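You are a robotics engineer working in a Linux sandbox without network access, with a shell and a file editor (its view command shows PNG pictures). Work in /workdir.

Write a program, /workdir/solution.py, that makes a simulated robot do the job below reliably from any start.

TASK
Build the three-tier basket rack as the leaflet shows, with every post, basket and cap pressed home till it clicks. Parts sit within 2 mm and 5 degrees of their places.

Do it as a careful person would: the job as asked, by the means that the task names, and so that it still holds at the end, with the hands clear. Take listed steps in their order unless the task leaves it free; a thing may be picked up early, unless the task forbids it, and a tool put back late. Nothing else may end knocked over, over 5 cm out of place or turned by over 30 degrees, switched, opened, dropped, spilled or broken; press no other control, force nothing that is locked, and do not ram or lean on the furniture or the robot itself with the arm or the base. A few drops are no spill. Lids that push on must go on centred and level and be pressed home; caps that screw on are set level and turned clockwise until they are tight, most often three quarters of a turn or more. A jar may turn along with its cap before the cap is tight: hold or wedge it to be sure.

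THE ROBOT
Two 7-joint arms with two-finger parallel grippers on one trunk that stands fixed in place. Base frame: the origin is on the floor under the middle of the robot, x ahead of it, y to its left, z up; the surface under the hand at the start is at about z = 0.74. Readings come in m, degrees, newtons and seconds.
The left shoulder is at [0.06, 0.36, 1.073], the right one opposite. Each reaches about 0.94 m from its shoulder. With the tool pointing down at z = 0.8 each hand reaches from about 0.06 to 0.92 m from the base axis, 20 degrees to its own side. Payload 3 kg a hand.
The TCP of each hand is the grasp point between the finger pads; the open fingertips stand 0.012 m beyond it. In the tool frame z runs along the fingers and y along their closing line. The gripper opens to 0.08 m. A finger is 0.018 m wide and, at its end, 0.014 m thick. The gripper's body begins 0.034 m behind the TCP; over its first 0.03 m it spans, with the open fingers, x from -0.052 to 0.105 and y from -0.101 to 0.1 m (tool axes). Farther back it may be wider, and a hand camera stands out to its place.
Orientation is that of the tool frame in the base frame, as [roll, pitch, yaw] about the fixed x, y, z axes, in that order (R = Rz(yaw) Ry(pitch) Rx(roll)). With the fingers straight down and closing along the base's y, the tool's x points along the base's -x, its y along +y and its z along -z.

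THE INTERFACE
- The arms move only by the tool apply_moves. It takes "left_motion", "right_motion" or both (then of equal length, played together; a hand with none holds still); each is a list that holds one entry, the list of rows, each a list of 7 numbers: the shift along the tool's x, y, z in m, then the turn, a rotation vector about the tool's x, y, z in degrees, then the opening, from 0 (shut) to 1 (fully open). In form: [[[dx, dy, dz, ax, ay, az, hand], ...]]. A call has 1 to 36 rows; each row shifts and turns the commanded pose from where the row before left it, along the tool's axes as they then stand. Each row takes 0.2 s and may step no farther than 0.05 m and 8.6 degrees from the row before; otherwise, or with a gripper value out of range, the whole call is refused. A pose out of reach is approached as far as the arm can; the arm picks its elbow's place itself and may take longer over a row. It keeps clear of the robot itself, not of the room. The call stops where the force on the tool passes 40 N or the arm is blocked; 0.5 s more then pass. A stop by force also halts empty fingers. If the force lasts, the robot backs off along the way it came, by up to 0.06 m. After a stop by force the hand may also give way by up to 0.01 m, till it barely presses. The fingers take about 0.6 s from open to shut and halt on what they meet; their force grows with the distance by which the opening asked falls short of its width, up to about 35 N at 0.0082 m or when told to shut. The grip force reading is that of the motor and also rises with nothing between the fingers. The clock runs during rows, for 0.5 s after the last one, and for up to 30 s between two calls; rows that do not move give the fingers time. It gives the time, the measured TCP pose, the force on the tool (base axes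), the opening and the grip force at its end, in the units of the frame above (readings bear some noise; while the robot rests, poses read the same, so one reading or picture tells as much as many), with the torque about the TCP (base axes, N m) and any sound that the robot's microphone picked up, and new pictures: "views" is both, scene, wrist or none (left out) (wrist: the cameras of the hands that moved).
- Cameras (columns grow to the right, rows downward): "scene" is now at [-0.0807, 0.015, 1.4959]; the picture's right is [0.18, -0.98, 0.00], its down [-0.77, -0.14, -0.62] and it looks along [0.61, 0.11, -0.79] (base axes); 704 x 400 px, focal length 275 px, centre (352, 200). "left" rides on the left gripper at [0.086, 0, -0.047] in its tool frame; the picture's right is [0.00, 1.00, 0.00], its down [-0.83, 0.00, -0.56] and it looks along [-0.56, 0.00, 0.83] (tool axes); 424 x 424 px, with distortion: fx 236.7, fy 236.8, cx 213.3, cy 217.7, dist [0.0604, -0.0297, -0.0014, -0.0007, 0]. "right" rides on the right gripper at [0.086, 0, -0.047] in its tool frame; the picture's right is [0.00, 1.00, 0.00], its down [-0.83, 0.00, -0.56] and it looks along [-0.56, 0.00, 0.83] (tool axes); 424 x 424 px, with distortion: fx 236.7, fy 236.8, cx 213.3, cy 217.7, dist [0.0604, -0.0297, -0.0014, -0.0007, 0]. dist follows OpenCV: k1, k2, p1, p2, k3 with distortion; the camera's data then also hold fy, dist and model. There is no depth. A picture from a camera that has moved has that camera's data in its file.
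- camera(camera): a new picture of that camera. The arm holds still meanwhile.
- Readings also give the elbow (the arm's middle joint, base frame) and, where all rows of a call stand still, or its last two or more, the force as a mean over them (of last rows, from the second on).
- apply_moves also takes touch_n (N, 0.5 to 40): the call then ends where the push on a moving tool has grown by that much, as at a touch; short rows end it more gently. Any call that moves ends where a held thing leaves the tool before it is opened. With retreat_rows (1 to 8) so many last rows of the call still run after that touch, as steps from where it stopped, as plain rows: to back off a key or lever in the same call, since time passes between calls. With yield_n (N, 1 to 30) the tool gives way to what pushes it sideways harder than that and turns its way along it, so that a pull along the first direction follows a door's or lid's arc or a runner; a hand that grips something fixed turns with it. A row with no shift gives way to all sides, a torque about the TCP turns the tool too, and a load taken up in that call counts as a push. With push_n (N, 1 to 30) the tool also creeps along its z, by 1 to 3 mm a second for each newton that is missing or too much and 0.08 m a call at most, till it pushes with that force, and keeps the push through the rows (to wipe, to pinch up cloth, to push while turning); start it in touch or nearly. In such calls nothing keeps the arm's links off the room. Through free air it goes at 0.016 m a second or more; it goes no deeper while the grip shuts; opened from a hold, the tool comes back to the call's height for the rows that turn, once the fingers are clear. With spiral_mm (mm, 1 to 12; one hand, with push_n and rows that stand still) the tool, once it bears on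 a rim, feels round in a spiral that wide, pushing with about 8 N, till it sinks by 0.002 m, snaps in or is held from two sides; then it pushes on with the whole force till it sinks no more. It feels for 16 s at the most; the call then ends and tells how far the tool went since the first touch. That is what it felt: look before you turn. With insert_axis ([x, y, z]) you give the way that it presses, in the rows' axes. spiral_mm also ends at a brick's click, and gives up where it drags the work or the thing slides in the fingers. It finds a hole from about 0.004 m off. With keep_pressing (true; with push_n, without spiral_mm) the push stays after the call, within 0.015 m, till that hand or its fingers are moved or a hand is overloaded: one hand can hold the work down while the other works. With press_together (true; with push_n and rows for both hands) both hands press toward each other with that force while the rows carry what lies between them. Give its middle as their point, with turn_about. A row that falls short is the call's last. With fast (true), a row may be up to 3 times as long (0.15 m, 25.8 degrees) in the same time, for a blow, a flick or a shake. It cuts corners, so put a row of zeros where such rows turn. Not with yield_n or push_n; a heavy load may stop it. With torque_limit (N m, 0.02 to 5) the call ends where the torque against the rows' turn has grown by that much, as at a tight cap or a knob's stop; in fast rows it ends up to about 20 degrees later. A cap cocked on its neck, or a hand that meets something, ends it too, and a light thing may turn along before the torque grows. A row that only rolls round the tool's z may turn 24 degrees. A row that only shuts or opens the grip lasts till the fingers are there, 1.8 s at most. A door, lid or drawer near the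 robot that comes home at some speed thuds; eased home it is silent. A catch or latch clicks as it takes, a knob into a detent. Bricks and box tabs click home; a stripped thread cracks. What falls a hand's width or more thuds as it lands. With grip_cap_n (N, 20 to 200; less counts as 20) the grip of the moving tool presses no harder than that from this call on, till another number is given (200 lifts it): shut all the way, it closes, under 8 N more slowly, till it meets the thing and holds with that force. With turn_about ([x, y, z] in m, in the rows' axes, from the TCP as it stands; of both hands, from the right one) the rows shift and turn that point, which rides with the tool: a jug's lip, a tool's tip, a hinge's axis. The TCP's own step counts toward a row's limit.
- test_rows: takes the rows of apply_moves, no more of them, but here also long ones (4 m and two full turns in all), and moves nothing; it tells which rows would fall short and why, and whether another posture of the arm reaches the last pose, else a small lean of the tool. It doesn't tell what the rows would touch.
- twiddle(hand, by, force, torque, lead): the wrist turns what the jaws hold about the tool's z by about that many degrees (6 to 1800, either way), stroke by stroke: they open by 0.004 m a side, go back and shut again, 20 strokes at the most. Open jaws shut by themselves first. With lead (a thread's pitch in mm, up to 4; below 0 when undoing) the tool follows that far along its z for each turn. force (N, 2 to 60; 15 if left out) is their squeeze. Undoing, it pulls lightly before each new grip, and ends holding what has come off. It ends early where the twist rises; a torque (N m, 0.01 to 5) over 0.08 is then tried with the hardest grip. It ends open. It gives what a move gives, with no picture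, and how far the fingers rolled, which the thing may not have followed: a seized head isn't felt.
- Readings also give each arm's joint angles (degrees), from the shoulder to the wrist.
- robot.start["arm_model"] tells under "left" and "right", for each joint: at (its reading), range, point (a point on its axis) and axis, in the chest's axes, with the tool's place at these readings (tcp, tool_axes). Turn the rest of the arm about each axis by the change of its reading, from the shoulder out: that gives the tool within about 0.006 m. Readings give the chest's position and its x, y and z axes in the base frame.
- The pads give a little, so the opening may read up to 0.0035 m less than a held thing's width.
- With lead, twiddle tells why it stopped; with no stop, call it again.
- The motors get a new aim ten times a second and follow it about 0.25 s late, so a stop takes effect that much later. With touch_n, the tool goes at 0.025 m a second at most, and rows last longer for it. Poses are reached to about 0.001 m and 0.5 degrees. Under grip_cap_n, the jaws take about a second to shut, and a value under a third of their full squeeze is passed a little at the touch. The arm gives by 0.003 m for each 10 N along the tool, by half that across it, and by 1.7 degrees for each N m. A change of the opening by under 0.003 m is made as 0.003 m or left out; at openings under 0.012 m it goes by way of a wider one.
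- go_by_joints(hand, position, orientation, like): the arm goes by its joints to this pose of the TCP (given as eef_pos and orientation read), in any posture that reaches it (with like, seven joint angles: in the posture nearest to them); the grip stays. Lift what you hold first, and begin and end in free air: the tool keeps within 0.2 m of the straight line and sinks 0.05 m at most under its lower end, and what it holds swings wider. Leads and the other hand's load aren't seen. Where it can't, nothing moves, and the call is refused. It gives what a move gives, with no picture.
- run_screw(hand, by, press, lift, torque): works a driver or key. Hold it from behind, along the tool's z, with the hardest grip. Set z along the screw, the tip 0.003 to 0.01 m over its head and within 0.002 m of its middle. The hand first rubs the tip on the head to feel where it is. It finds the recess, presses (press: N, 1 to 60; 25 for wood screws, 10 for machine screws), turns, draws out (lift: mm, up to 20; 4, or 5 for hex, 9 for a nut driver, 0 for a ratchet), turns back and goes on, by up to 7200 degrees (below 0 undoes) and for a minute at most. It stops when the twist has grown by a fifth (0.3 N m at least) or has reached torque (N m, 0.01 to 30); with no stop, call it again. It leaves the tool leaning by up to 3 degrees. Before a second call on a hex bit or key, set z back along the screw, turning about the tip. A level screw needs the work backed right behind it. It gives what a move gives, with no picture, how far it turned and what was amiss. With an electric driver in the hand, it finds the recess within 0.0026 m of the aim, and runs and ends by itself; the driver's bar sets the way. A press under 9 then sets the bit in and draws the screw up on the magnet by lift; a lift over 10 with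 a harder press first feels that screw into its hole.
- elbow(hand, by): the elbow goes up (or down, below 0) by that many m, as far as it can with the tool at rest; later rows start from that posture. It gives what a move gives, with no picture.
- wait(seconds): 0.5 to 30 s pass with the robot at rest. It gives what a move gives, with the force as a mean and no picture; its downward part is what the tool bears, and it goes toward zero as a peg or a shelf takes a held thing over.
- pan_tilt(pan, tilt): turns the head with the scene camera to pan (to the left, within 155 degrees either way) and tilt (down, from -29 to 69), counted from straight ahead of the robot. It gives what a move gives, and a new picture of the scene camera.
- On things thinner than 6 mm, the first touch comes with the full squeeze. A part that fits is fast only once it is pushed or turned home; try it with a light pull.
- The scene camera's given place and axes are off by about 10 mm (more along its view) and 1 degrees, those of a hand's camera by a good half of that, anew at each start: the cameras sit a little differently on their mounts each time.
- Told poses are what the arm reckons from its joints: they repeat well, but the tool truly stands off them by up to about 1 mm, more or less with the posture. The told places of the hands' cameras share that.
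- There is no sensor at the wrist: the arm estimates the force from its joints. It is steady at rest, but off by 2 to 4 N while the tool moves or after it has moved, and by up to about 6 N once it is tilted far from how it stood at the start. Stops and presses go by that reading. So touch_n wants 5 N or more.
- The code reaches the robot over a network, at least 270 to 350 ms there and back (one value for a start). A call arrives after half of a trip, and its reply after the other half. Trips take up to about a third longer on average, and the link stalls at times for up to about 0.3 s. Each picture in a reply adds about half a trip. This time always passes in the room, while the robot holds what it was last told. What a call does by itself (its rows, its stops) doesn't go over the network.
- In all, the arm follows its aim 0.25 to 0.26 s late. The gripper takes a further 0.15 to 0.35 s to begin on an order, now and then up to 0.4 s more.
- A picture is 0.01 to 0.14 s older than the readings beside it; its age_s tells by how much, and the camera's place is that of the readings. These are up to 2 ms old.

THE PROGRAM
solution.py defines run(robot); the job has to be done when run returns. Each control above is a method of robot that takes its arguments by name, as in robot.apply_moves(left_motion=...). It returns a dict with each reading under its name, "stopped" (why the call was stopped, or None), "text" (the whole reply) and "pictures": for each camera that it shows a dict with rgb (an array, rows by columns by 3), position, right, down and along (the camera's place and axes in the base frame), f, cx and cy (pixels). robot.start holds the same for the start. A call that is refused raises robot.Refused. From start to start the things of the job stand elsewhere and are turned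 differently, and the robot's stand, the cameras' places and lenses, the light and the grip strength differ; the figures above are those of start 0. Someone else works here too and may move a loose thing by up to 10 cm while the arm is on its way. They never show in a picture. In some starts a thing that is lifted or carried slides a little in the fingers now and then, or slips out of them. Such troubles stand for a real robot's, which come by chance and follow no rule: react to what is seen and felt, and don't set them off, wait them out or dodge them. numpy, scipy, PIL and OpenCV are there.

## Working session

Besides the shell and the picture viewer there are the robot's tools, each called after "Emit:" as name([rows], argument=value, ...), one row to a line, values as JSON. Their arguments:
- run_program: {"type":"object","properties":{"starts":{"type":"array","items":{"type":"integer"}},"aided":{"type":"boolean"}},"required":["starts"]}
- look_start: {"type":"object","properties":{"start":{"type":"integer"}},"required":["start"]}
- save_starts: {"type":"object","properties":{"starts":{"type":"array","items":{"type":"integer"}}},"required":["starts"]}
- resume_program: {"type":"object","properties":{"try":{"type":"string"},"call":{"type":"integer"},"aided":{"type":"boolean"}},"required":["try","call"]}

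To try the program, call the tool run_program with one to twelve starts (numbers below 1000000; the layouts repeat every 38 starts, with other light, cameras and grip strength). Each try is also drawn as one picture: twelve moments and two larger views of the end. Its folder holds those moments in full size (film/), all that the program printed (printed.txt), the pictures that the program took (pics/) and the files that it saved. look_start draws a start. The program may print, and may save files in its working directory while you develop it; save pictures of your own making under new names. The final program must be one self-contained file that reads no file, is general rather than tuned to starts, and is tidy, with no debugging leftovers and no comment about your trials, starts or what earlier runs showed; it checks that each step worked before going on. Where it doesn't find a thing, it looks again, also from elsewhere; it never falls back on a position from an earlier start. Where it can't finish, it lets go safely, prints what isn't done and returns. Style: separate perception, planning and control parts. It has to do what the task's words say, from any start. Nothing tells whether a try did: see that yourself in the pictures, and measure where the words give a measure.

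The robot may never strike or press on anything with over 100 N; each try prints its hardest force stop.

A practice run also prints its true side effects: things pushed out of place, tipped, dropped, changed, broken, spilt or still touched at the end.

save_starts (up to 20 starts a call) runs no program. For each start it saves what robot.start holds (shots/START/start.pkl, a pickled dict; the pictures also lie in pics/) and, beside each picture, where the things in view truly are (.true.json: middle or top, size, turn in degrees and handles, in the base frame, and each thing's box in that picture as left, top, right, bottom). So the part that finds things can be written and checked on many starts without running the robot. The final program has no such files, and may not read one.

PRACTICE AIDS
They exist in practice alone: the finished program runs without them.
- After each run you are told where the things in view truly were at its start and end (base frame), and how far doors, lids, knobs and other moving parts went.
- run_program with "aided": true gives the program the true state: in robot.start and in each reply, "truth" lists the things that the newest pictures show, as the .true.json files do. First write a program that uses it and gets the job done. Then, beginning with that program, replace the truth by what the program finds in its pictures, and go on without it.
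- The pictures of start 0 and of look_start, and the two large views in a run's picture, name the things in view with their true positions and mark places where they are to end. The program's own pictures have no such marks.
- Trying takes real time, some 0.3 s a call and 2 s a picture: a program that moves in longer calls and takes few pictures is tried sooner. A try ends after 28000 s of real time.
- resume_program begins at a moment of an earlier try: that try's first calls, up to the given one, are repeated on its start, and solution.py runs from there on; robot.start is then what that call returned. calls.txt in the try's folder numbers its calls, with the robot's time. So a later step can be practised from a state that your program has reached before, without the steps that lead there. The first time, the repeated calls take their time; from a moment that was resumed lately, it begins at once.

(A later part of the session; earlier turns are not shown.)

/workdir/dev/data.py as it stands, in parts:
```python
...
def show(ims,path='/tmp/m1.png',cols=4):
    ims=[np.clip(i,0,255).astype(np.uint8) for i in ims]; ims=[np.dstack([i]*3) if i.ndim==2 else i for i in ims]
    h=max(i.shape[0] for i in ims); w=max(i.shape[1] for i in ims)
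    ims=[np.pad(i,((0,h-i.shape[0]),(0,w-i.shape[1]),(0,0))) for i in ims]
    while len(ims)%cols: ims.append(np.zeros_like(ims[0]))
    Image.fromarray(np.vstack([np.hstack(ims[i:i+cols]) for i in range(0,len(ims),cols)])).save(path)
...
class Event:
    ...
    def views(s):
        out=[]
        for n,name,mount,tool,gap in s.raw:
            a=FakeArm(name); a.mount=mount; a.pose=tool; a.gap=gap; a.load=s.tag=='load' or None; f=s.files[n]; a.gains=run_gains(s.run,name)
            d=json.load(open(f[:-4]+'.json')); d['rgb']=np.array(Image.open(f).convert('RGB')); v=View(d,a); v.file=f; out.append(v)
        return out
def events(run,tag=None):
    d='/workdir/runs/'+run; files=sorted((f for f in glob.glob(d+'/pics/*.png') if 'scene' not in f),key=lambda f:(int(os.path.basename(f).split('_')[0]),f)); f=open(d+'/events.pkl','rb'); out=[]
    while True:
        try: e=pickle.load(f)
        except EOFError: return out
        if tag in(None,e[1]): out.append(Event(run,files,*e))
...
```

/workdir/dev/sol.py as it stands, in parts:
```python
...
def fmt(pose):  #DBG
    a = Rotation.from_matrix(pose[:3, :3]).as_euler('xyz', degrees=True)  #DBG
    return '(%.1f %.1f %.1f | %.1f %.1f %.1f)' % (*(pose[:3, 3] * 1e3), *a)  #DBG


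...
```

Emit:
run_program(starts=[304,305,308,310,314,316,319,324,327,331,337,339])

```text
start 304: the program ran to its end; ended at 1582 s after 1022 calls; force stops 2, the hardest at 40 N; side effects: none; picture: runs/047_start304/film.png
truly, at the start (base frame, m): footed blue basket middle [0.523, 0.118, 0.767], turned 6.0 degrees; white basket divider middle [0.436, 0.405, 0.774], turned -90.0 degrees; white basket divider middle [0.447, -0.202, 0.774], turned -91.0 degrees; pink basket middle [0.614, 0.348, 0.772], turned 96.0 degrees; yellow basket middle [0.666, -0.257, 0.772], turned 142.0 degrees; grey post middle [0.494, 0.495, 0.793], turned 90.0 degrees; grey post middle [0.494, 0.435, 0.793], turned 90.0 degrees; grey post middle [0.494, 0.375, 0.793], turned 90.0 degrees; grey post middle [0.494, 0.315, 0.793], turned 90.0 degrees; grey post middle [0.507, -0.114, 0.793], turned 89.0 degrees; grey post middle [0.505, -0.174, 0.793], turned 89.0 degrees; grey post middle [0.504, -0.234, 0.793], turned 89.0 degrees; grey post middle [0.503, -0.294, 0.793], turned 89.0 degrees; grey dome cap middle [0.465, 0.575, 0.752], turned -82.0 degrees; grey dome cap middle [0.385, 0.494, 0.752], turned -176.0 degrees; grey dome cap middle [0.389, -0.022, 0.752], turned -16.0 degrees
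truly, at the end (base frame, m): footed blue basket middle [0.651, 0.073, 0.767], turned -91.0 degrees; white basket divider middle [0.65, 0.107, 0.952], turned -1.0 degrees; white basket divider middle [0.649, 0.039, 0.952], turned 179.0 degrees; pink basket middle [0.651, 0.073, 0.859], turned 89.0 degrees; yellow basket middle [0.651, 0.073, 0.947], turned -91.0 degrees; grey post middle [0.591, 0.179, 0.914], turned 68.0 degrees; grey post middle [0.591, 0.179, 0.826], turned 68.0 degrees; grey post middle [0.71, -0.032, 0.826], turned 152.0 degrees; grey post middle [0.586, -0.029, 0.826], turned 150.0 degrees; grey post middle [0.587, -0.029, 0.914], turned 108.0 degrees; grey post middle [0.71, -0.032, 0.914], turned 152.0 degrees; grey dome cap middle [0.59, 0.179, 0.972], turned -71.0 degrees; grey dome cap middle [0.714, 0.176, 0.972], turned -167.0 degrees; grey dome cap middle [0.711, -0.032, 0.972], turned 3.0 degrees; grey dome cap middle [0.587, -0.029, 0.972], turned -108.0 degrees; pink basket board middle [0.549, 0.405, 0.751], turned -90.0 degrees
Trying again: the cap is not where it was.
Trying again: the cap slipped out of the fingers.
Trying again: the cap slipped out of the fingers.
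Trying again: the cap slipped out of the fingers.
Trying again: the divider slipped out of the fingers.
The rack is built.

start 305: the program ran to its end; ended at 1261 s after 863 calls; force stops 0; side effects: none; picture: runs/047_start305/film.png
truly, at the start (base frame, m): footed blue basket middle [0.552, 0.014, 0.767], turned -162.0 degrees; white basket divider middle [0.432, 0.295, 0.774], turned -87.0 degrees; white basket divider middle [0.43, -0.301, 0.774], turned -89.0 degrees; pink basket middle [0.662, 0.264, 0.772], turned -165.0 degrees; yellow basket middle [0.661, -0.255, 0.772], turned -158.0 degrees; grey post middle [0.484, 0.388, 0.793], turned 93.0 degrees; grey post middle [0.488, 0.328, 0.793], turned 93.0 degrees; grey post middle [0.492, 0.269, 0.793], turned 93.0 degrees; grey post middle [0.495, 0.209, 0.793], turned 93.0 degrees; grey post middle [0.486, -0.211, 0.793], turned 91.0 degrees; grey post middle [0.487, -0.271, 0.793], turned 91.0 degrees; grey post middle [0.488, -0.331, 0.793], turned 91.0 degrees; grey post middle [0.489, -0.391, 0.793], turned 91.0 degrees; grey dome cap middle [0.573, 0.379, 0.761], turned 91.0 degrees; grey dome cap middle [0.6, 0.436, 0.761], turned 152.0 degrees; grey dome cap middle [0.47, -0.125, 0.752], turned -91.0 degrees
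truly, at the end (base frame, m): footed blue basket middle [0.654, -0.003, 0.767], turned 91.0 degrees; white basket divider middle [0.432, 0.295, 0.774], turned -87.0 degrees; white basket divider middle [0.43, -0.301, 0.774], turned -89.0 degrees; pink basket middle [0.654, -0.003, 0.859], turned 91.0 degrees; yellow basket middle [0.654, -0.003, 0.947], turned -89.0 degrees; grey post middle [0.591, 0.1, 0.914], turned 106.0 degrees; grey post middle [0.715, 0.101, 0.914], turned 105.0 degrees; grey post middle [0.591, 0.1, 0.826], turned 105.0 degrees; grey post middle [0.717, -0.106, 0.826], turned 157.0 degrees; grey post middle [0.593, -0.108, 0.826], turned 112.0 degrees; grey post middle [0.593, -0.108, 0.914], turned 112.0 degrees; grey post middle [0.717, -0.106, 0.914], turned 156.0 degrees; grey dome cap middle [0.715, 0.093, 0.982], turned -103.0 degrees; grey dome cap middle [0.66, 0.316, 0.761], turned -32.0 degrees; grey dome cap middle [0.47, -0.125, 0.752], turned -91.0 degrees; grey dome cap middle [0.717, -0.107, 0.972], turned -108.0 degrees
Trying again: the post slipped out of the fingers.
Trying again: the cap slipped out of the fingers.
Trying again: the cap slipped out of the fingers.
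Trying again: the left arm fell short of its goal.
Trying again: the left arm fell short of its goal.
Trying again: the left arm fell short of its goal.
Trying again: the left arm fell short of its goal.
Trying again: the left arm fell short of its goal.
Trying again: the left arm fell short of its goal.
Not done: cap, cap, cap, divider, divider.

start 308: the program ran to its end; ended at 2016 s after 1349 calls; force stops 0; side effects: none; picture: runs/047_start308/film.png
truly, at the start (base frame, m): footed blue basket middle [0.459, -0.003, 0.767], turned -1.0 degrees; white basket divider middle [0.332, 0.255, 0.774], turned -90.0 degrees; white basket divider middle [0.332, -0.355, 0.774], turned -90.0 degrees; pink basket middle [0.529, 0.289, 0.772], turned 94.0 degrees; yellow basket middle [0.561, -0.229, 0.772], turned -79.0 degrees; grey post middle [0.39, 0.345, 0.793], turned 90.0 degrees; grey post middle [0.39, 0.285, 0.793], turned 90.0 degrees; grey post middle [0.39, 0.225, 0.793], turned 90.0 degrees; grey post middle [0.39, 0.165, 0.793], turned 90.0 degrees; grey post middle [0.39, -0.265, 0.793], turned 90.0 degrees; grey post middle [0.39, -0.325, 0.793], turned 90.0 degrees; grey post middle [0.39, -0.385, 0.793], turned 90.0 degrees; grey post middle [0.39, -0.445, 0.793], turned 90.0 degrees; grey dome cap middle [0.347, 0.405, 0.752], turned 3.0 degrees; grey dome cap middle [0.298, 0.108, 0.752], turned 28.0 degrees; grey dome cap middle [0.309, -0.132, 0.752], turned -67.0 degrees
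truly, at the end (base frame, m): footed blue basket middle [0.366, -0.046, 0.767], turned -91.0 degrees; white basket divider middle [0.332, 0.255, 0.774], turned -90.0 degrees; white basket divider middle [0.332, -0.355, 0.774], turned -90.0 degrees; pink basket middle [0.366, -0.046, 0.859], turned -91.0 degrees; yellow basket middle [0.561, -0.229, 0.772], turned -79.0 degrees; grey post middle [0.305, 0.059, 0.826], turned 70.0 degrees; grey post middle [0.305, 0.059, 0.914], turned -113.0 degrees; grey post middle [0.37, 0.097, 0.749], turned 91.0 degrees; grey post middle [0.429, 0.057, 0.826], turned 115.0 degrees; grey post middle [0.302, -0.149, 0.914], turned 109.0 degrees; grey post middle [0.426, -0.151, 0.914], turned 152.0 degrees; grey post middle [0.302, -0.149, 0.826], turned 151.0 degrees; grey dome cap middle [0.347, 0.405, 0.752], turned 3.0 degrees; grey dome cap middle [0.554, 0.151, 0.761], turned -77.0 degrees; grey dome cap middle [0.525, -0.453, 0.761], turned -66.0 degrees; grey dome cap middle [0.285, -0.463, 0.752], turned -157.0 degrees
Trying again: the post slipped out of the fingers.
Trying again: the post slipped out of the fingers.
Trying again: the post cannot be grasped.
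Trying again: the post cannot be grasped.
Trying again: the post cannot be grasped.
Trying again: the post cannot be grasped.
Trying again: the post cannot be grasped.
Trying again: the post cannot be grasped.
Trying again: the post cannot be grasped.
Trying again: the post cannot be grasped.
Not done: post, yellow, cap, cap, cap, cap, divider, divider.

start 310: the program ran to its end; ended at 1877 s after 1253 calls; force stops 0; side effects: none; picture: runs/047_start310/film.png
truly, at the start (base frame, m): footed blue basket middle [0.672, -0.058, 0.767], turned -162.0 degrees; white basket divider middle [0.482, 0.255, 0.774], turned -90.0 degrees; white basket divider middle [0.482, -0.355, 0.774], turned -90.0 degrees; pink basket middle [0.734, 0.269, 0.772], turned 48.0 degrees; yellow basket middle [0.718, -0.4, 0.772], turned -77.0 degrees; grey post middle [0.54, 0.345, 0.793], turned 90.0 degrees; grey post middle [0.54, 0.285, 0.793], turned 90.0 degrees; grey post middle [0.54, 0.225, 0.793], turned 90.0 degrees; grey post middle [0.54, 0.165, 0.793], turned 90.0 degrees; grey post middle [0.54, -0.265, 0.793], turned 90.0 degrees; grey post middle [0.54, -0.325, 0.793], turned 90.0 degrees; grey post middle [0.54, -0.385, 0.793], turned 90.0 degrees; grey post middle [0.54, -0.445, 0.793], turned 90.0 degrees; grey dome cap middle [0.437, 0.13, 0.752], turned 9.0 degrees; grey dome cap middle [0.424, 0.221, 0.753], turned -128.0 degrees; grey dome cap middle [0.461, -0.122, 0.752], turned -170.0 degrees
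truly, at the end (base frame, m): footed blue basket middle [0.63, -0.058, 0.767], turned -90.0 degrees; white basket divider middle [0.512, 0.212, 0.758], turned -89.0 degrees; white basket divider middle [0.631, -0.092, 0.952], turned -180.0 degrees; pink basket middle [0.63, -0.058, 0.859], turned 90.0 degrees; yellow basket middle [0.63, -0.058, 0.947], turned -90.0 degrees; grey post middle [0.569, 0.046, 0.826], turned 114.0 degrees; grey post middle [0.569, 0.046, 0.914], turned 69.0 degrees; grey post middle [0.693, 0.045, 0.826], turned 114.0 degrees; grey post middle [0.692, -0.163, 0.826], turned 154.0 degrees; grey post middle [0.568, -0.162, 0.914], turned 109.0 degrees; grey post middle [0.692, -0.163, 0.914], turned 155.0 degrees; grey post middle [0.568, -0.162, 0.826], turned 110.0 degrees; grey dome cap middle [0.693, 0.045, 0.972], turned -60.0 degrees; grey dome cap middle [0.569, 0.046, 0.972], turned -124.0 degrees; grey dome cap middle [0.692, -0.163, 0.972], turned -150.0 degrees; grey dome cap middle [0.568, -0.162, 0.972], turned -170.0 degrees
Trying again: the cap slipped out of the fingers.
Trying again: the cap slipped out of the fingers.
Trying again: the cap is not where it was.
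Trying again: the divider slipped out of the fingers.
Trying again: the fingers missed the divider.
Trying again: the fingers missed the divider.
Trying again: the fingers missed the divider.
Trying again: the fingers missed the divider.
Trying again: the fingers missed the divider.
Trying again: the fingers missed the divider.
Trying again: the fingers missed the divider.
Trying again: the fingers missed the divider.
Not done: divider.

start 314: the program ran to its end; ended at 1063 s after 662 calls; force stops 0; side effects: none; picture: runs/047_start314/film.png
truly, at the start (base frame, m): footed blue basket middle [0.588, -0.028, 0.767], turned 11.0 degrees; white basket divider middle [0.482, 0.305, 0.774], turned -90.0 degrees; white basket divider middle [0.492, -0.317, 0.774], turned -91.0 degrees; pink basket middle [0.746, 0.334, 0.771], turned 77.0 degrees; yellow basket middle [0.746, -0.309, 0.772], turned -103.0 degrees; grey post middle [0.54, 0.395, 0.793], turned 90.0 degrees; grey post middle [0.54, 0.335, 0.793], turned 90.0 degrees; grey post middle [0.54, 0.275, 0.793], turned 90.0 degrees; grey post middle [0.54, 0.215, 0.793], turned 90.0 degrees; grey post middle [0.551, -0.228, 0.793], turned 89.0 degrees; grey post middle [0.551, -0.288, 0.793], turned 89.0 degrees; grey post middle [0.55, -0.348, 0.793], turned 89.0 degrees; grey post middle [0.549, -0.408, 0.793], turned 89.0 degrees; grey dome cap middle [0.507, 0.171, 0.761], turned -152.0 degrees; grey dome cap middle [0.438, 0.193, 0.752], turned 169.0 degrees; grey dome cap middle [0.475, -0.199, 0.761], turned 109.0 degrees
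truly, at the end (base frame, m): footed blue basket middle [0.658, -0.008, 0.767], turned 89.0 degrees; white basket divider middle [0.66, 0.026, 0.952], turned -1.0 degrees; pink basket middle [0.658, -0.008, 0.859], turned -91.0 degrees; yellow basket middle [0.658, -0.008, 0.947], turned -91.0 degrees; grey post middle [0.599, 0.097, 0.914], turned 69.0 degrees; grey post middle [0.599, 0.097, 0.826], turned 113.0 degrees; grey post middle [0.723, 0.094, 0.914], turned 69.0 degrees; grey post middle [0.718, -0.114, 0.826], turned 153.0 degrees; grey post middle [0.594, -0.11, 0.914], turned 107.0 degrees; grey post middle [0.718, -0.114, 0.914], turned 153.0 degrees; grey post middle [0.594, -0.11, 0.826], turned 108.0 degrees; grey dome cap middle [0.599, 0.097, 0.972], turned -158.0 degrees; grey dome cap middle [0.723, 0.094, 0.972], turned 119.0 degrees; grey dome cap middle [0.718, -0.114, 0.972], turned 142.0 degrees; grey dome cap middle [0.594, -0.11, 0.972], turned 75.0 degrees; pink basket board middle [0.595, 0.305, 0.751], turned -90.0 degrees
Trying again: the cap slipped out of the fingers.
Trying again: the cap slipped out of the fingers.
The rack is built.

start 316: the program ran to its end; ended at 2485 s after 1772 calls; force stops 0; side effects: none; picture: runs/047_start316/film.png
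truly, at the start (base frame, m): footed blue basket middle [0.527, 0.063, 0.767], turned -20.0 degrees; white basket divider middle [0.443, 0.345, 0.774], turned -89.0 degrees; white basket divider middle [0.448, -0.231, 0.774], turned -85.0 degrees; pink basket middle [0.66, 0.346, 0.772], turned -19.0 degrees; yellow basket middle [0.683, -0.263, 0.772], turned -176.0 degrees; grey post middle [0.5, 0.436, 0.793], turned 91.0 degrees; grey post middle [0.501, 0.376, 0.793], turned 91.0 degrees; grey post middle [0.502, 0.316, 0.793], turned 91.0 degrees; grey post middle [0.502, 0.256, 0.793], turned 91.0 degrees; grey post middle [0.498, -0.136, 0.793], turned 95.0 degrees; grey post middle [0.503, -0.196, 0.793], turned 95.0 degrees; grey post middle [0.508, -0.256, 0.793], turned 95.0 degrees; grey post middle [0.513, -0.316, 0.793], turned 95.0 degrees; grey dome cap middle [0.387, 0.272, 0.752], turned -89.0 degrees; grey dome cap middle [0.388, 0.353, 0.752], turned -107.0 degrees; grey dome cap middle [0.463, -0.127, 0.761], turned 95.0 degrees
truly, at the end (base frame, m): footed blue basket middle [0.637, 0.062, 0.767], turned 90.0 degrees; white basket divider middle [0.477, 0.31, 0.758], turned -89.0 degrees; white basket divider middle [0.637, 0.028, 0.952], turned -180.0 degrees; pink basket middle [0.637, 0.062, 0.859], turned -90.0 degrees; yellow basket middle [0.637, 0.062, 0.947], turned 90.0 degrees; grey post middle [0.576, 0.167, 0.826], turned 116.0 degrees; grey post middle [0.576, 0.167, 0.914], turned 71.0 degrees; grey post middle [0.7, 0.166, 0.826], turned 116.0 degrees; grey post middle [0.698, -0.042, 0.826], turned 144.0 degrees; grey post middle [0.574, -0.041, 0.914], turned 115.0 degrees; grey post middle [0.698, -0.042, 0.914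], turned 143.0 degrees; grey post middle [0.574, -0.041, 0.826], turned 145.0 degrees; grey dome cap middle [0.7, 0.166, 0.972], turned -124.0 degrees; grey dome cap middle [0.576, 0.167, 0.972], turned -126.0 degrees; grey dome cap middle [0.698, -0.042, 0.972], turned 9.0 degrees; grey dome cap middle [0.574, -0.041, 0.972], turned 104.0 degrees
Trying again: the post slipped out of the fingers.
Trying again: the yellow basket does not hang in the fingers as it was taken.
Trying again: the yellow basket does not hang in the fingers as it was taken.
Trying again: the yellow basket slipped out of the fingers.
Trying again: the yellow basket does not hang in the fingers as it was taken.
Trying again: the yellow basket does not hang in the fingers as it was taken.
Trying again: the cap slipped out of the fingers.
Trying again: the cap slipped out of the fingers.
solution.py:2716: UserWarning: Gimbal lock detected. Setting third angle to zero since it is not possible to uniquely determine all angles.
  self.put_aside(arm)
Trying again: the divider slipped out of the fingers.
Trying again: the fingers missed the divider.
Trying again: the fingers missed the divider.
Trying again: the fingers missed the divider.
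Trying again: the fingers missed the divider.
Trying again: the fingers missed the divider.
Trying again: the fingers missed the divider.
Trying again: the fingers missed the divider.
Trying again: the fingers missed the divider.
Not done: divider.

start 319: the program ran to its end; ended at 1417 s after 961 calls; force stops 0; side effects: none; picture: runs/047_start319/film.png
truly, at the start (base frame, m): footed blue basket middle [0.654, 0.1, 0.767], turned 179.0 degrees; white basket divider middle [0.53, 0.361, 0.774], turned -86.0 degrees; white basket divider middle [0.545, -0.264, 0.774], turned -90.0 degrees; pink basket middle [0.737, 0.376, 0.772], turned -90.0 degrees; yellow basket middle [0.805, -0.295, 0.772], turned 157.0 degrees; grey post middle [0.582, 0.455, 0.793], turned 94.0 degrees; grey post middle [0.586, 0.395, 0.793], turned 94.0 degrees; grey post middle [0.59, 0.335, 0.793], turned 94.0 degrees; grey post middle [0.595, 0.275, 0.793], turned 94.0 degrees; grey post middle [0.603, -0.174, 0.793], turned 90.0 degrees; grey post middle [0.603, -0.234, 0.793], turned 90.0 degrees; grey post middle [0.603, -0.294, 0.793], turned 90.0 degrees; grey post middle [0.604, -0.354, 0.793], turned 90.0 degrees; grey dome cap middle [0.516, 0.492, 0.761], turned -92.0 degrees; grey dome cap middle [0.509, 0.28, 0.761], turned -170.0 degrees; grey dome cap middle [0.552, -0.02, 0.752], turned -7.0 degrees
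truly, at the end (base frame, m): footed blue basket middle [0.674, 0.034, 0.767], turned 89.0 degrees; white basket divider middle [0.676, 0.068, 0.952], turned -1.0 degrees; white basket divider middle [0.673, 0.0, 0.952], turned 179.0 degrees; pink basket middle [0.674, 0.034, 0.859], turned -91.0 degrees; yellow basket middle [0.674, 0.034, 0.947], turned 89.0 degrees; grey post middle [0.614, 0.139, 0.914], turned 74.0 degrees; grey post middle [0.614, 0.139, 0.826], turned 103.0 degrees; grey post middle [0.735, -0.071, 0.826], turned 154.0 degrees; grey post middle [0.611, -0.069, 0.914], turned 109.0 degrees; grey post middle [0.735, -0.071, 0.914], turned 155.0 degrees; grey post middle [0.611, -0.069, 0.826], turned 154.0 degrees; grey dome cap middle [0.738, 0.137, 0.972], turned -38.0 degrees; grey dome cap middle [0.614, 0.139, 0.972], turned 169.0 degrees; grey dome cap middle [0.611, -0.069, 0.972], turned -137.0 degrees; grey dome cap middle [0.735, -0.071, 0.972], turned -56.0 degrees
Trying again: the cap slipped out of the fingers.
Trying again: the fingers missed the cap.
Trying again: the cap slipped out of the fingers.
Trying again: the divider slipped out of the fingers.
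The rack is built.

start 324: the program ran to its end; ended at 2539 s after 1845 calls; force stops 0; side effects: rack cap on the floor; picture: runs/047_start324/film.png
truly, at the start (base frame, m): footed blue basket middle [0.778, -0.001, 0.767], turned 100.0 degrees; white basket divider middle [0.605, 0.299, 0.774], turned -90.0 degrees; white basket divider middle [0.572, -0.296, 0.774], turned -93.0 degrees; pink basket middle [0.837, 0.295, 0.772], turned -98.0 degrees; yellow basket middle [0.809, -0.321, 0.772], turned -51.0 degrees; grey post middle [0.663, 0.389, 0.793], turned 90.0 degrees; grey post middle [0.663, 0.329, 0.793], turned 90.0 degrees; grey post middle [0.663, 0.269, 0.793], turned 90.0 degrees; grey post middle [0.664, 0.209, 0.793], turned 90.0 degrees; grey post middle [0.635, -0.21, 0.793], turned 87.0 degrees; grey post middle [0.631, -0.27, 0.793], turned 87.0 degrees; grey post middle [0.628, -0.33, 0.793], turned 87.0 degrees; grey post middle [0.624, -0.39, 0.793], turned 87.0 degrees; grey dome cap middle [0.588, 0.426, 0.761], turned 11.0 degrees; grey dome cap middle [0.637, 0.17, 0.761], turned 32.0 degrees; grey dome cap middle [0.537, -0.103, 0.752], turned 55.0 degrees
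truly, at the end (base frame, m): footed blue basket middle [0.672, -0.016, 0.767], turned 91.0 degrees; white basket divider middle [0.605, 0.299, 0.774], turned -90.0 degrees; white basket divider middle [0.572, -0.296, 0.774], turned -93.0 degrees; pink basket middle [0.672, -0.016, 0.859], turned -89.0 degrees; yellow basket middle [0.672, -0.016, 0.947], turned -89.0 degrees; grey post middle [0.609, 0.088, 0.914], turned 70.0 degrees; grey post middle [0.609, 0.087, 0.826], turned 116.0 degrees; grey post middle [0.735, -0.119, 0.826], turned 77.0 degrees; grey post middle [0.611, -0.121, 0.826], turned 77.0 degrees; grey post middle [0.611, -0.12, 0.914], turned 108.0 degrees; grey post middle [0.735, -0.119, 0.914], turned 77.0 degrees; grey dome cap middle [0.733, 0.089, 0.972], turned 52.0 degrees; grey dome cap middle [0.609, 0.088, 0.972], turned -151.0 degrees; grey dome cap middle [0.467, -0.55, 0.011], turned 93.0 degrees; grey dome cap middle [0.735, -0.119, 0.972], turned 143.0 degrees
Trying again: the cap slipped out of the fingers.
Trying again: the cap slipped out of the fingers.
Trying again: no cap was found.
Trying again: no cap was found.
Trying again: no cap was found.
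Trying again: no cap was found.
Trying again: no cap was found.
Trying again: no cap was found.
Trying again: no cap was found.
Trying again: no cap was found.
Not done: cap, divider, divider.

start 327: the program ran to its end; ended at 2344 s after 1542 calls; force stops 0; side effects: none; picture: runs/047_start327/film.png
truly, at the start (base frame, m): footed blue basket middle [0.705, 0.076, 0.767], turned -13.0 degrees; white basket divider middle [0.655, 0.347, 0.774], turned -87.0 degrees; white basket divider middle [0.63, -0.262, 0.774], turned -91.0 degrees; pink basket middle [0.855, 0.332, 0.772], turned 92.0 degrees; yellow basket middle [0.89, -0.23, 0.772], turned 2.0 degrees; grey post middle [0.708, 0.44, 0.793], turned 93.0 degrees; grey post middle [0.711, 0.38, 0.793], turned 93.0 degrees; grey post middle [0.714, 0.32, 0.793], turned 93.0 degrees; grey post middle [0.717, 0.26, 0.793], turned 93.0 degrees; grey post middle [0.689, -0.173, 0.793], turned 89.0 degrees; grey post middle [0.688, -0.233, 0.793], turned 89.0 degrees; grey post middle [0.687, -0.293, 0.793], turned 89.0 degrees; grey post middle [0.687, -0.353, 0.793], turned 89.0 degrees; grey dome cap middle [0.589, 0.478, 0.752], turned 130.0 degrees; grey dome cap middle [0.587, 0.364, 0.752], turned 161.0 degrees; grey dome cap middle [0.666, -0.059, 0.752], turned 41.0 degrees
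truly, at the end (base frame, m): footed blue basket middle [0.788, 0.074, 0.767], turned -85.0 degrees; white basket divider middle [0.785, 0.108, 0.952], turned 5.0 degrees; white basket divider middle [0.637, -0.106, 0.746], turned 180.0 degrees; pink basket middle [0.788, 0.074, 0.859], turned 95.0 degrees; yellow basket middle [0.788, 0.074, 0.947], turned -85.0 degrees; grey post middle [0.717, 0.172, 0.914], turned 77.0 degrees; grey post middle [0.717, 0.172, 0.826], turned 108.0 degrees; grey post middle [0.858, -0.024, 0.826], turned 159.0 degrees; grey post middle [0.735, -0.035, 0.914], turned 114.0 degrees; grey post middle [0.858, -0.024, 0.914], turned 159.0 degrees; grey post middle [0.735, -0.035, 0.826], turned 159.0 degrees; grey dome cap middle [0.717, 0.172, 0.972], turned 147.0 degrees; grey dome cap middle [0.735, -0.035, 0.972], turned -14.0 degrees; grey dome cap middle [0.858, -0.024, 0.972], turned -151.0 degrees
Trying again: the cap slipped out of the fingers.
Trying again: the cap slipped out of the fingers.
Trying again: the divider slipped out of the fingers.
Trying again: the fingers missed the divider.
Trying again: the fingers missed the divider.
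Trying again: the fingers missed the divider.
Trying again: the fingers missed the divider.
Trying again: the fingers missed the divider.
Trying again: the fingers missed the divider.
Trying again: the fingers missed the divider.
Trying again: the fingers missed the divider.
Not done: divider.

start 331: the program ran to its end; ended at 1830 s after 1173 calls; force stops 0; side effects: none; picture: runs/047_start331/film.png
truly, at the start (base frame, m): footed blue basket middle [0.66, 0.059, 0.767], turned -4.0 degrees; white basket divider middle [0.532, 0.355, 0.774], turned -90.0 degrees; white basket divider middle [0.522, -0.271, 0.774], turned -91.0 degrees; pink basket middle [0.755, 0.302, 0.772], turned -22.0 degrees; yellow basket middle [0.703, -0.287, 0.772], turned -77.0 degrees; grey post middle [0.59, 0.445, 0.793], turned 90.0 degrees; grey post middle [0.59, 0.385, 0.793], turned 90.0 degrees; grey post middle [0.59, 0.325, 0.793], turned 90.0 degrees; grey post middle [0.59, 0.265, 0.793], turned 90.0 degrees; grey post middle [0.581, -0.182, 0.793], turned 89.0 degrees; grey post middle [0.581, -0.242, 0.793], turned 89.0 degrees; grey post middle [0.58, -0.302, 0.793], turned 89.0 degrees; grey post middle [0.579, -0.362, 0.793], turned 89.0 degrees; grey dome cap middle [0.58, 0.483, 0.761], turned -24.0 degrees; grey dome cap middle [0.701, 0.488, 0.761], turned 155.0 degrees; grey dome cap middle [0.546, -0.089, 0.752], turned 19.0 degrees
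truly, at the end (base frame, m): footed blue basket middle [0.701, -0.01, 0.767], turned -93.0 degrees; white basket divider middle [0.704, 0.024, 0.952], turned -3.0 degrees; white basket divider middle [0.692, -0.037, 0.929], turned 115.0 degrees; pink basket middle [0.701, -0.01, 0.859], turned -93.0 degrees; yellow basket middle [0.701, -0.01, 0.947], turned 87.0 degrees; grey post middle [0.644, 0.097, 0.914], turned 67.0 degrees; grey post middle [0.644, 0.097, 0.826], turned 112.0 degrees; grey post middle [0.768, 0.091, 0.914], turned 67.0 degrees; grey post middle [0.758, -0.116, 0.826], turned 151.0 degrees; grey post middle [0.634, -0.11, 0.914], turned 106.0 degrees; grey post middle [0.758, -0.116, 0.914], turned 151.0 degrees; grey post middle [0.634, -0.11, 0.826], turned 107.0 degrees; grey dome cap middle [0.644, 0.097, 0.972], turned 58.0 degrees; grey dome cap middle [0.768, 0.091, 0.972], turned 130.0 degrees; grey dome cap middle [0.634, -0.11, 0.972], turned 101.0 degrees; grey dome cap middle [0.758, -0.116, 0.972], turned 121.0 degrees
Trying again: the cap is not where it was.
Trying again: the cap slipped out of the fingers.
Trying again: the cap slipped out of the fingers.
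Trying again: the divider slipped out of the fingers.
Trying again: the divider cannot be grasped.
Trying again: the divider cannot be grasped.
Trying again: the divider cannot be grasped.
Trying again: the divider cannot be grasped.
Trying again: the divider cannot be grasped.
Trying again: the divider cannot be grasped.
Trying again: the divider cannot be grasped.
Not done: divider.

start 337: the program ran to its end; ended at 2550 s after 1786 calls; force stops 0; side effects: rack cap on the floor; picture: runs/047_start337/film.png
truly, at the start (base frame, m): footed blue basket middle [0.673, -0.017, 0.767], turned -5.0 degrees; white basket divider middle [0.473, 0.294, 0.774], turned -95.0 degrees; white basket divider middle [0.493, -0.323, 0.774], turned -86.0 degrees; pink basket middle [0.741, 0.225, 0.771], turned -6.0 degrees; yellow basket middle [0.707, -0.234, 0.772], turned 5.0 degrees; grey post middle [0.54, 0.378, 0.793], turned 85.0 degrees; grey post middle [0.534, 0.319, 0.793], turned 85.0 degrees; grey post middle [0.528, 0.259, 0.793], turned 85.0 degrees; grey post middle [0.523, 0.199, 0.793], turned 85.0 degrees; grey post middle [0.545, -0.229, 0.793], turned 94.0 degrees; grey post middle [0.548, -0.289, 0.793], turned 94.0 degrees; grey post middle [0.552, -0.349, 0.793], turned 94.0 degrees; grey post middle [0.556, -0.409, 0.793], turned 94.0 degrees; grey dome cap middle [0.497, 0.451, 0.752], turned -78.0 degrees; grey dome cap middle [0.446, 0.308, 0.761], turned 25.0 degrees; grey dome cap middle [0.448, -0.086, 0.752], turned 13.0 degrees
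truly, at the end (base frame, m): footed blue basket middle [0.636, -0.012, 0.767], turned 89.0 degrees; white basket divider middle [0.473, 0.294, 0.774], turned -95.0 degrees; white basket divider middle [0.493, -0.323, 0.774], turned -86.0 degrees; pink basket middle [0.636, -0.012, 0.859], turned 89.0 degrees; yellow basket middle [0.636, -0.012, 0.947], turned -91.0 degrees; grey post middle [0.575, 0.093, 0.914], turned 64.0 degrees; grey post middle [0.575, 0.093, 0.826], turned 34.0 degrees; grey post middle [0.699, 0.092, 0.826], turned 34.0 degrees; grey post middle [0.697, -0.116, 0.826], turned 143.0 degrees; grey post middle [0.573, -0.115, 0.914], turned 113.0 degrees; grey post middle [0.697, -0.116, 0.914], turned 144.0 degrees; grey post middle [0.573, -0.115, 0.826], turned 144.0 degrees; grey dome cap middle [0.699, 0.092, 0.972], turned -99.0 degrees; grey dome cap middle [0.575, 0.093, 0.972], turned 52.0 degrees; grey dome cap middle [0.244, -0.07, 0.011], turned 104.0 degrees; grey dome cap middle [0.697, -0.116, 0.972], turned -37.0 degrees
Trying again: the cap slipped out of the fingers.
Trying again: the fingers missed the cap.
Trying again: the cap slipped out of the fingers.
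Trying again: no cap was found.
Trying again: no cap was found.
Trying again: no cap was found.
Trying again: no cap was found.
Trying again: no cap was found.
Trying again: no cap was found.
Trying again: no cap was found.
Trying again: no cap was found.
Not done: cap, divider, divider.

start 339: the program ran to its end; ended at 942 s after 600 calls; force stops 0; side effects: none; picture: runs/047_start339/film.png
truly, at the start (base frame, m): footed blue basket middle [0.647, 0.092, 0.767], turned 21.0 degrees; white basket divider middle [0.499, 0.381, 0.774], turned -94.0 degrees; white basket divider middle [0.475, -0.244, 0.774], turned -92.0 degrees; pink basket middle [0.732, 0.364, 0.772], turned -133.0 degrees; yellow basket middle [0.731, -0.203, 0.772], turned 155.0 degrees; grey post middle [0.564, 0.466, 0.793], turned 86.0 degrees; grey post middle [0.559, 0.406, 0.793], turned 86.0 degrees; grey post middle [0.555, 0.346, 0.793], turned 86.0 degrees; grey post middle [0.55, 0.287, 0.793], turned 86.0 degrees; grey post middle [0.537, -0.157, 0.793], turned 88.0 degrees; grey post middle [0.534, -0.217, 0.793], turned 88.0 degrees; grey post middle [0.532, -0.277, 0.793], turned 88.0 degrees; grey post middle [0.53, -0.337, 0.793], turned 88.0 degrees; grey dome cap middle [0.437, 0.456, 0.752], turned 11.0 degrees; grey dome cap middle [0.436, 0.372, 0.752], turned -98.0 degrees; grey dome cap middle [0.452, 0.048, 0.752], turned 99.0 degrees
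truly, at the end (base frame, m): footed blue basket middle [0.642, 0.069, 0.767], turned -91.0 degrees; white basket divider middle [0.641, 0.103, 0.952], turned 0.0 degrees; white basket divider middle [0.642, 0.035, 0.952], turned 179.0 degrees; pink basket middle [0.642, 0.069, 0.859], turned -91.0 degrees; yellow basket middle [0.642, 0.069, 0.947], turned 89.0 degrees; grey post middle [0.581, 0.174, 0.914], turned 65.0 degrees; grey post middle [0.581, 0.174, 0.826], turned 35.0 degrees; grey post middle [0.705, 0.172, 0.914], turned 65.0 degrees; grey post middle [0.702, -0.036, 0.826], turned 148.0 degrees; grey post middle [0.578, -0.034, 0.826], turned 77.0 degrees; grey post middle [0.578, -0.034, 0.914], turned 107.0 degrees; grey post middle [0.702, -0.036, 0.914], turned 61.0 degrees; grey dome cap middle [0.705, 0.172, 0.972], turned 6.0 degrees; grey dome cap middle [0.581, 0.174, 0.972], turned -120.0 degrees; grey dome cap middle [0.702, -0.036, 0.972], turned 119.0 degrees; grey dome cap middle [0.578, -0.034, 0.972], turned -180.0 degrees
Trying again: the divider slipped out of the fingers.
The rack is built.
```

```bash
cd /workdir/dev; for s in 310 316 327; do echo == $s; grep -v "TEXT\|elbow\|refined\|posts\|slide\|spots\|cap fits" /workdir/runs/047_start$s/log.txt | awk '/INJECT divider/{p=1} p' | grep "INJ\|spot\|pick\|grasp\|locate\|touched\|grip\|drag\|wiped\|shift" | cut -c1-140 | head -24; done; grep -n "DIVIDER_SHOULDER" src/00_head.py
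```

```text
== 310
 1207 INJECT divider [0.524 0.174 0.95 ]
 1269    spot [0.513 0.168 0.749] ('divider', '(488.7 212.6 752.0 | 72.5 -0.2 90.7)')
 1269 pick divider (480.0 -354.0 748.9 | 0.0 0.0 92.0)
 1279    locate divider (480.0 -354.0 748.9 | 0.0 0.0 92.0) -> (480.6 -355.1 748.9 | -0.2 -0.0 89.6)
 1279    grasp right fit 0.21 [90.  0.  0.] 0.156
 1286    locate divider (480.6 -355.1 748.9 | -0.2 -0.0 89.6) -> (480.0 -355.0 748.9 | -0.1 -0.0 89.8)
 1292    grip divider 0.002 [1.4, 0.3, 0.2]
 1333 pick divider (488.7 212.6 752.0 | 72.5 -0.2 90.7)
 1333    grasp left hand over 13.21 [-89.   0. -18.] 0.174
 1345    locate divider (488.7 212.6 752.0 | 72.5 -0.2 90.7) -> (488.8 213.2 752.7 | 72.4 -0.2 90.6)
 1350    touched at (1.2 -1.0 0.2 | 0.2 0.0 -0.1)
 1352    grip divider 0.0 [1.3, 1.1, 3.2]
 1410    spot [0.516 0.168 0.749] ('divider', '(488.4 212.8 751.8 | 72.4 0.3 90.6)')
 1410 pick divider (488.4 212.8 751.8 | 72.4 0.3 90.6)
 1410    grasp left hand over 17.18 [-89.  -0. -18.] 0.173
 1418    locate divider (488.4 212.8 751.8 | 72.4 0.3 90.6) -> (488.7 213.2 752.2 | 72.3 0.3 90.6)
 1425    grip divider 0.0 [0.4, 0.8, 2.6]
 1483    spot [0.513 0.168 0.749] ('divider', '(487.6 212.6 752.1 | 73.7 -0.2 91.0)')
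 1483 pick divider (487.6 212.6 752.1 | 73.7 -0.2 91.0)
 1483    grasp left hand over 20.88 [-89.   0. -16.] 0.177
 1492    locate divider (487.6 212.6 752.1 | 73.7 -0.2 91.0) -> (487.5 213.2 752.8 | 73.5 -0.2 91.0)
 1496    touched at (1.1 -1.2 0.3 | 0.2 -0.1 0.1)
 1498    grip divider 0.0 [-0.8, 2.5, 1.9]
 1557    spot [0.513 0.168 0.749] ('divider', '(487.1 212.4 752.1 | 74.6 0.0 91.3)')
== 316
 1852 INJECT divider [0.492 0.283 0.98 ]
 1908    spot [0.483 0.261 0.749] ('divider', '(455.5 308.6 753.0 | 72.2 -0.3 91.2)')
 1908 pick divider (450.0 -234.0 749.3 | 0.0 0.0 96.0)
 1917    locate divider (450.0 -234.0 749.3 | 0.0 0.0 96.0) -> (448.4 -228.3 749.4 | 1.1 -0.0 95.1)
 1917    grasp right fit 0.24 [95.  0.  0.] 0.146
 1923    locate divider (448.4 -228.3 749.4 | 1.1 -0.0 95.1) -> (447.3 -228.4 749.4 | 1.0 -0.0 95.0)
 1929    grip divider 0.0021 [-0.1, 1.8, -1.3]
 1970 pick divider (455.5 308.6 753.0 | 72.2 -0.3 91.2)
 1970    grasp left hand over 13.35 [-89.   0. -18.] 0.117
 1982    locate divider (455.5 308.6 753.0 | 72.2 -0.3 91.2) -> (454.9 308.8 753.5 | 71.9 -0.2 91.3)
 1986    touched at (-0.6 0.4 -8.5 | -0.0 -0.1 0.1)
 1988    grip divider 0.0 [1.2, 0.6, -3.2]
 2045    spot [0.459 0.354 0.749] ('divider', '(456.0 310.2 751.2 | 70.7 0.4 90.8)')
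 2045 pick divider (456.0 310.2 751.2 | 70.7 0.4 90.8)
 2045    grasp left hand over 17.47 [-89.  -0. -19.] 0.115
 2053    locate divider (456.0 310.2 751.2 | 70.7 0.4 90.8) -> (454.8 309.4 752.2 | 70.8 0.5 91.0)
 2058    touched at (0.9 -1.1 1.0 | 0.3 -0.2 0.0)
 2060    grip divider 0.0 [1.1, 1.0, -3.2]
 2114    spot [0.477 0.357 0.749] ('divider', '(455.6 309.9 751.5 | 70.0 0.3 91.0)')
 2114 pick divider (455.6 309.9 751.5 | 70.0 0.3 91.0)
 2114    grasp left hand over 21.56 [-89.  -0. -20.] 0.113
 2122    locate divider (455.6 309.9 751.5 | 70.0 0.3 91.0) -> (454.3 309.7 752.3 | 70.4 0.3 91.0)
 2128    touched at (1.4 -1.3 0.8 | 0.1 0.0 -0.2)
 2130    grip divider 0.0 [0.6, 0.2, -2.9]
== 327
 1151 INJECT divider [ 0.652 -0.078  1.054]
 1212    spot [ 0.63 -0.12  0.74] ('divider', '(637.5 -78.8 740.6 | 76.7 -0.1 -0.1)')
 1212 pick divider (654.0 345.0 748.7 | 0.0 0.0 92.0)
 1226    locate divider (654.0 345.0 748.7 | 0.0 0.0 92.0) -> (656.5 347.2 748.7 | 0.2 0.1 93.0)
 1226    grasp left fit 0.21 [-87.   0.   0.] 0.191
 1232    locate divider (656.5 347.2 748.7 | 0.2 0.1 93.0) -> (655.8 347.2 748.7 | 0.1 0.1 93.0)
 1238    grip divider 0.0019 [-0.2, 0.2, 1.0]
 1279 shift yellow [ 1.60000000e-01 -1.11022302e-16  0.00000000e+00]
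 1279 pick yellow (663.2 46.2 925.7 | 0.0 0.0 -87.2)
 1279    grasp right fit 0.77 [93. -0. 12.] 0.152
 1291    locate yellow (663.2 46.2 925.7 | 0.0 0.0 -87.2) -> (660.8 48.7 926.8 | 0.3 -0.4 -87.4)
 1296    locate yellow (660.8 48.7 926.8 | 0.3 -0.4 -87.4) -> (660.5 49.0 927.2 | 0.5 -0.3 -87.4)
 1298    grip yellow 0.0144 [-0.1, -0.7, 1.0]
 1312 pick divider (637.5 -78.8 740.6 | 76.7 -0.1 -0.1)
 1312    grasp right hand over 11.78 [180.   0. -13.] 0.124
 1320    locate divider (637.5 -78.8 740.6 | 76.7 -0.1 -0.1) -> (638.1 -79.3 741.8 | 77.5 -0.1 -0.3)
 1327    grip divider 0.0 [0.5, -0.6, -0.6]
 1389    spot [ 0.642 -0.117  0.74 ] ('divider', '(637.7 -78.6 741.8 | 78.0 -0.5 -0.1)')
 1389 shift yellow [-0.16  0.02  0.  ]
 1389 pick yellow (820.6 49.7 925.7 | 0.0 0.0 -87.4)
 1389    grasp left fit 0.77 [-87.  -0. -12.] 0.065
 1404    locate yellow (820.6 49.7 925.7 | 0.0 0.0 -87.4) -> (820.0 46.0 926.1 | -0.0 0.4 -87.4)
 1409    locate yellow (820.0 46.0 926.1 | -0.0 0.4 -87.4) -> (820.4 45.2 926.4 | -0.5 0.0 -87.6)
 1411    grip yellow 0.0141 [1.4, -1.3, 0.6]
56:DIVIDER_HEIGHT, DIVIDER_SHOULDER = 0.050, 0.037
```

```bash
cd /workdir/dev; grep -v "TEXT\|elbow\|refined\|posts\|slide\|spots\|fits\|follow" /workdir/runs/047_start316/log.txt | awk '/pick yellow/{p=1} p' | grep -v " spot \|survey\|stock" | cut -c1-140 | head -64; cat > /tmp/a.py <<'EOF'
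from data import *
ims=[]
for e in events('047_start316','load'):
    if e.part.kind=='yellow':
        print(round(e.clock),fmt(e.part.pose),e.result is not None and fmt(e.result)); ims.append(np.array(Image.open(e.views[0].file).convert('RGB')))
show(ims[:8])
EOF
./py -W ignore /tmp/a.py
```

```text
  624 pick yellow (686.7 -264.1 750.3 | 0.0 0.0 4.1)
  624    grasp right fit 3.0 [-176.    0.    0.] 0.077
  640    locate yellow (686.7 -264.1 750.3 | 0.0 0.0 4.1) -> (684.2 -262.9 751.6 | 0.4 0.1 3.5)
  644    locate yellow (684.2 -262.9 751.6 | 0.4 0.1 3.5) -> (684.0 -263.2 752.1 | 0.6 0.3 3.2)
  647    grip yellow 0.014 [-2.7, 1.1, -0.1]
  649 fit yellow right
  655    peek 0.131 0.125 0.03 [-0.155 -0.002  0.158]
  655    load not seen
  655 TROUBLE the yellow basket does not hang in the fingers as it was taken
  658 put aside right (684.0 -263.2 752.1 | 0.6 0.3 3.2) [-176.   -0.    0.]
  668    down at (0.6 -1.0 -1.8 | -0.7 0.3 -0.0)
  769 pick yellow (685.0 -262.3 750.3 | 0.0 0.0 3.8)
  769    grasp right fit 3.0 [4. 0. 0.] 0.158
  773    locate yellow (685.0 -262.3 750.3 | 0.0 0.0 3.8) -> (684.1 -259.0 752.2 | -0.4 0.1 3.5)
  777    locate yellow (684.1 -259.0 752.2 | -0.4 0.1 3.5) -> (684.2 -258.3 752.2 | -0.2 -0.1 3.6)
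  780    grip yellow 0.014 [-1.7, -0.2, 2.2]
  782 fit yellow right
  791    off 0 2.3 0.2 (551.6 63.2 1018.9 | -179.6 -0.2 -89.8) [34.8, 19.9, 6.8, 99.9, -3.1, 60.4, -47.6]
  791    peek 0.13 0.124 0.03 [-0.157 -0.002  0.157]
  791    load not seen
  791 TROUBLE the yellow basket does not hang in the fingers as it was taken
  794 put aside right (684.2 -258.3 752.2 | -0.2 -0.1 3.6) [4. 0. 1.]
  800    heard thud
  800    STOP stopped in row 10 (right hand): the held thing left the tool; the commanded pose is now the measured one (687.4 -327.2 818.8 |
  800 TROUBLE the yellow basket slipped out of the fingers
  886 pick yellow (683.3 -267.2 750.3 | 0.0 0.0 3.2)
  886    grasp right fit 3.28 [3. 0. 0.] 0.17
  891    locate yellow (683.3 -267.2 750.3 | 0.0 0.0 3.2) -> (681.4 -263.2 751.7 | -0.4 -0.0 3.0)
  895    locate yellow (681.4 -263.2 751.7 | -0.4 -0.0 3.0) -> (681.4 -262.3 752.0 | -0.3 -0.2 3.0)
  897    grip yellow 0.014 [-0.4, -0.9, 0.7]
  899 fit yellow right
  905    peek 0.131 0.129 0.03 [-0.155  0.     0.158]
  905    load not seen
  905 TROUBLE the yellow basket does not hang in the fingers as it was taken
  908 put aside right (681.4 -262.3 752.0 | -0.3 -0.2 3.0) [3. 0. 0.]
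  918    down at (0.5 -0.3 -0.5 | -0.6 -0.1 0.1)
 1003 pick yellow (683.4 -266.5 750.3 | 0.0 0.0 2.6)
 1003    grasp right fit 3.51 [-177.    0.    0.] 0.08
 1016    locate yellow (683.4 -266.5 750.3 | 0.0 0.0 2.6) -> (681.3 -265.1 751.8 | 0.5 0.1 2.6)
 1020    locate yellow (681.3 -265.1 751.8 | 0.5 0.1 2.6) -> (680.8 -265.2 752.1 | 0.7 0.2 2.3)
 1022    grip yellow 0.014 [-0.7, 0.0, 1.9]
 1024 fit yellow right
 1030    peek 0.132 0.134 0.03 [-0.154 -0.002  0.159]
 1030    load not seen
 1030 TROUBLE the yellow basket does not hang in the fingers as it was taken
 1033 put aside right (680.8 -265.2 752.1 | 0.7 0.2 2.3) [-177.   -0.    0.]
 1044    down at (-0.3 -1.6 -0.6 | -0.6 0.0 0.1)
 1137 pick yellow (684.3 -262.5 750.3 | 0.0 0.0 -177.2)
 1137    grasp right fit 0.1 [-177.   -0.   12.] 0.045
 1150    locate yellow (684.3 -262.5 750.3 | 0.0 0.0 -177.2) -> (680.8 -262.1 752.8 | -0.0 -0.1 -177.5)
 1154    locate yellow (680.8 -262.1 752.8 | -0.0 -0.1 -177.5) -> (680.4 -262.3 752.6 | -0.3 -0.0 -177.5)
 1157    grip yellow 0.0143 [-1.3, 0.5, 0.9]
 1159 fit yellow right
 1159    raised (722.0 62.3 1006.7 | -168.5 -0.2 -90.0)
 1159    raised (722.0 62.3 1026.7 | -168.5 -0.2 -90.0)
 1159    raised (722.0 62.3 1046.7 | -168.5 -0.2 -90.0)
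 1159    raised (722.0 62.3 1066.7 | -168.5 -0.2 -90.0)
 1166    peek 0.439 0.029 0.006 [ 0.152 -0.001  0.237]
 1166    held (-2.8 -58.7 41.3 | -169.5 0.4 179.8)
 1166    rack (637.0 64.4 837.4 | 0.0 0.0 89.7)
 1173    poke (0.2 0.2 12.1 | -0.2 -0.5 -0.1) [-2.2, -0.1, 1.1]
 1182    poke (-0.1 -0.3 9.7 | -0.4 -0.4 -0.1) [-1.4, -0.4, 0.8]
 1191    poke (-0.3 0.2 4.9 | -0.2 0.2 0.0) [-0.6, 0.6, 1.2]
 1200    rack (638.3 64.3 929.0 | 0.0 0.0 89.8)
655 (-0.8 68.4 41.7 | -179.8 -0.2 0.4) False
791 (-0.1 69.5 42.1 | -179.6 0.2 -180.0) False
905 (-9.3 69.0 41.8 | -180.0 0.2 179.8) False
1030 (-16.5 68.6 42.8 | -179.8 -0.0 0.4) False
1166 (-1.3 -59.8 43.2 | -168.5 0.3 179.9) (-2.8 -58.7 41.3 | -169.5 0.4 179.8)
```

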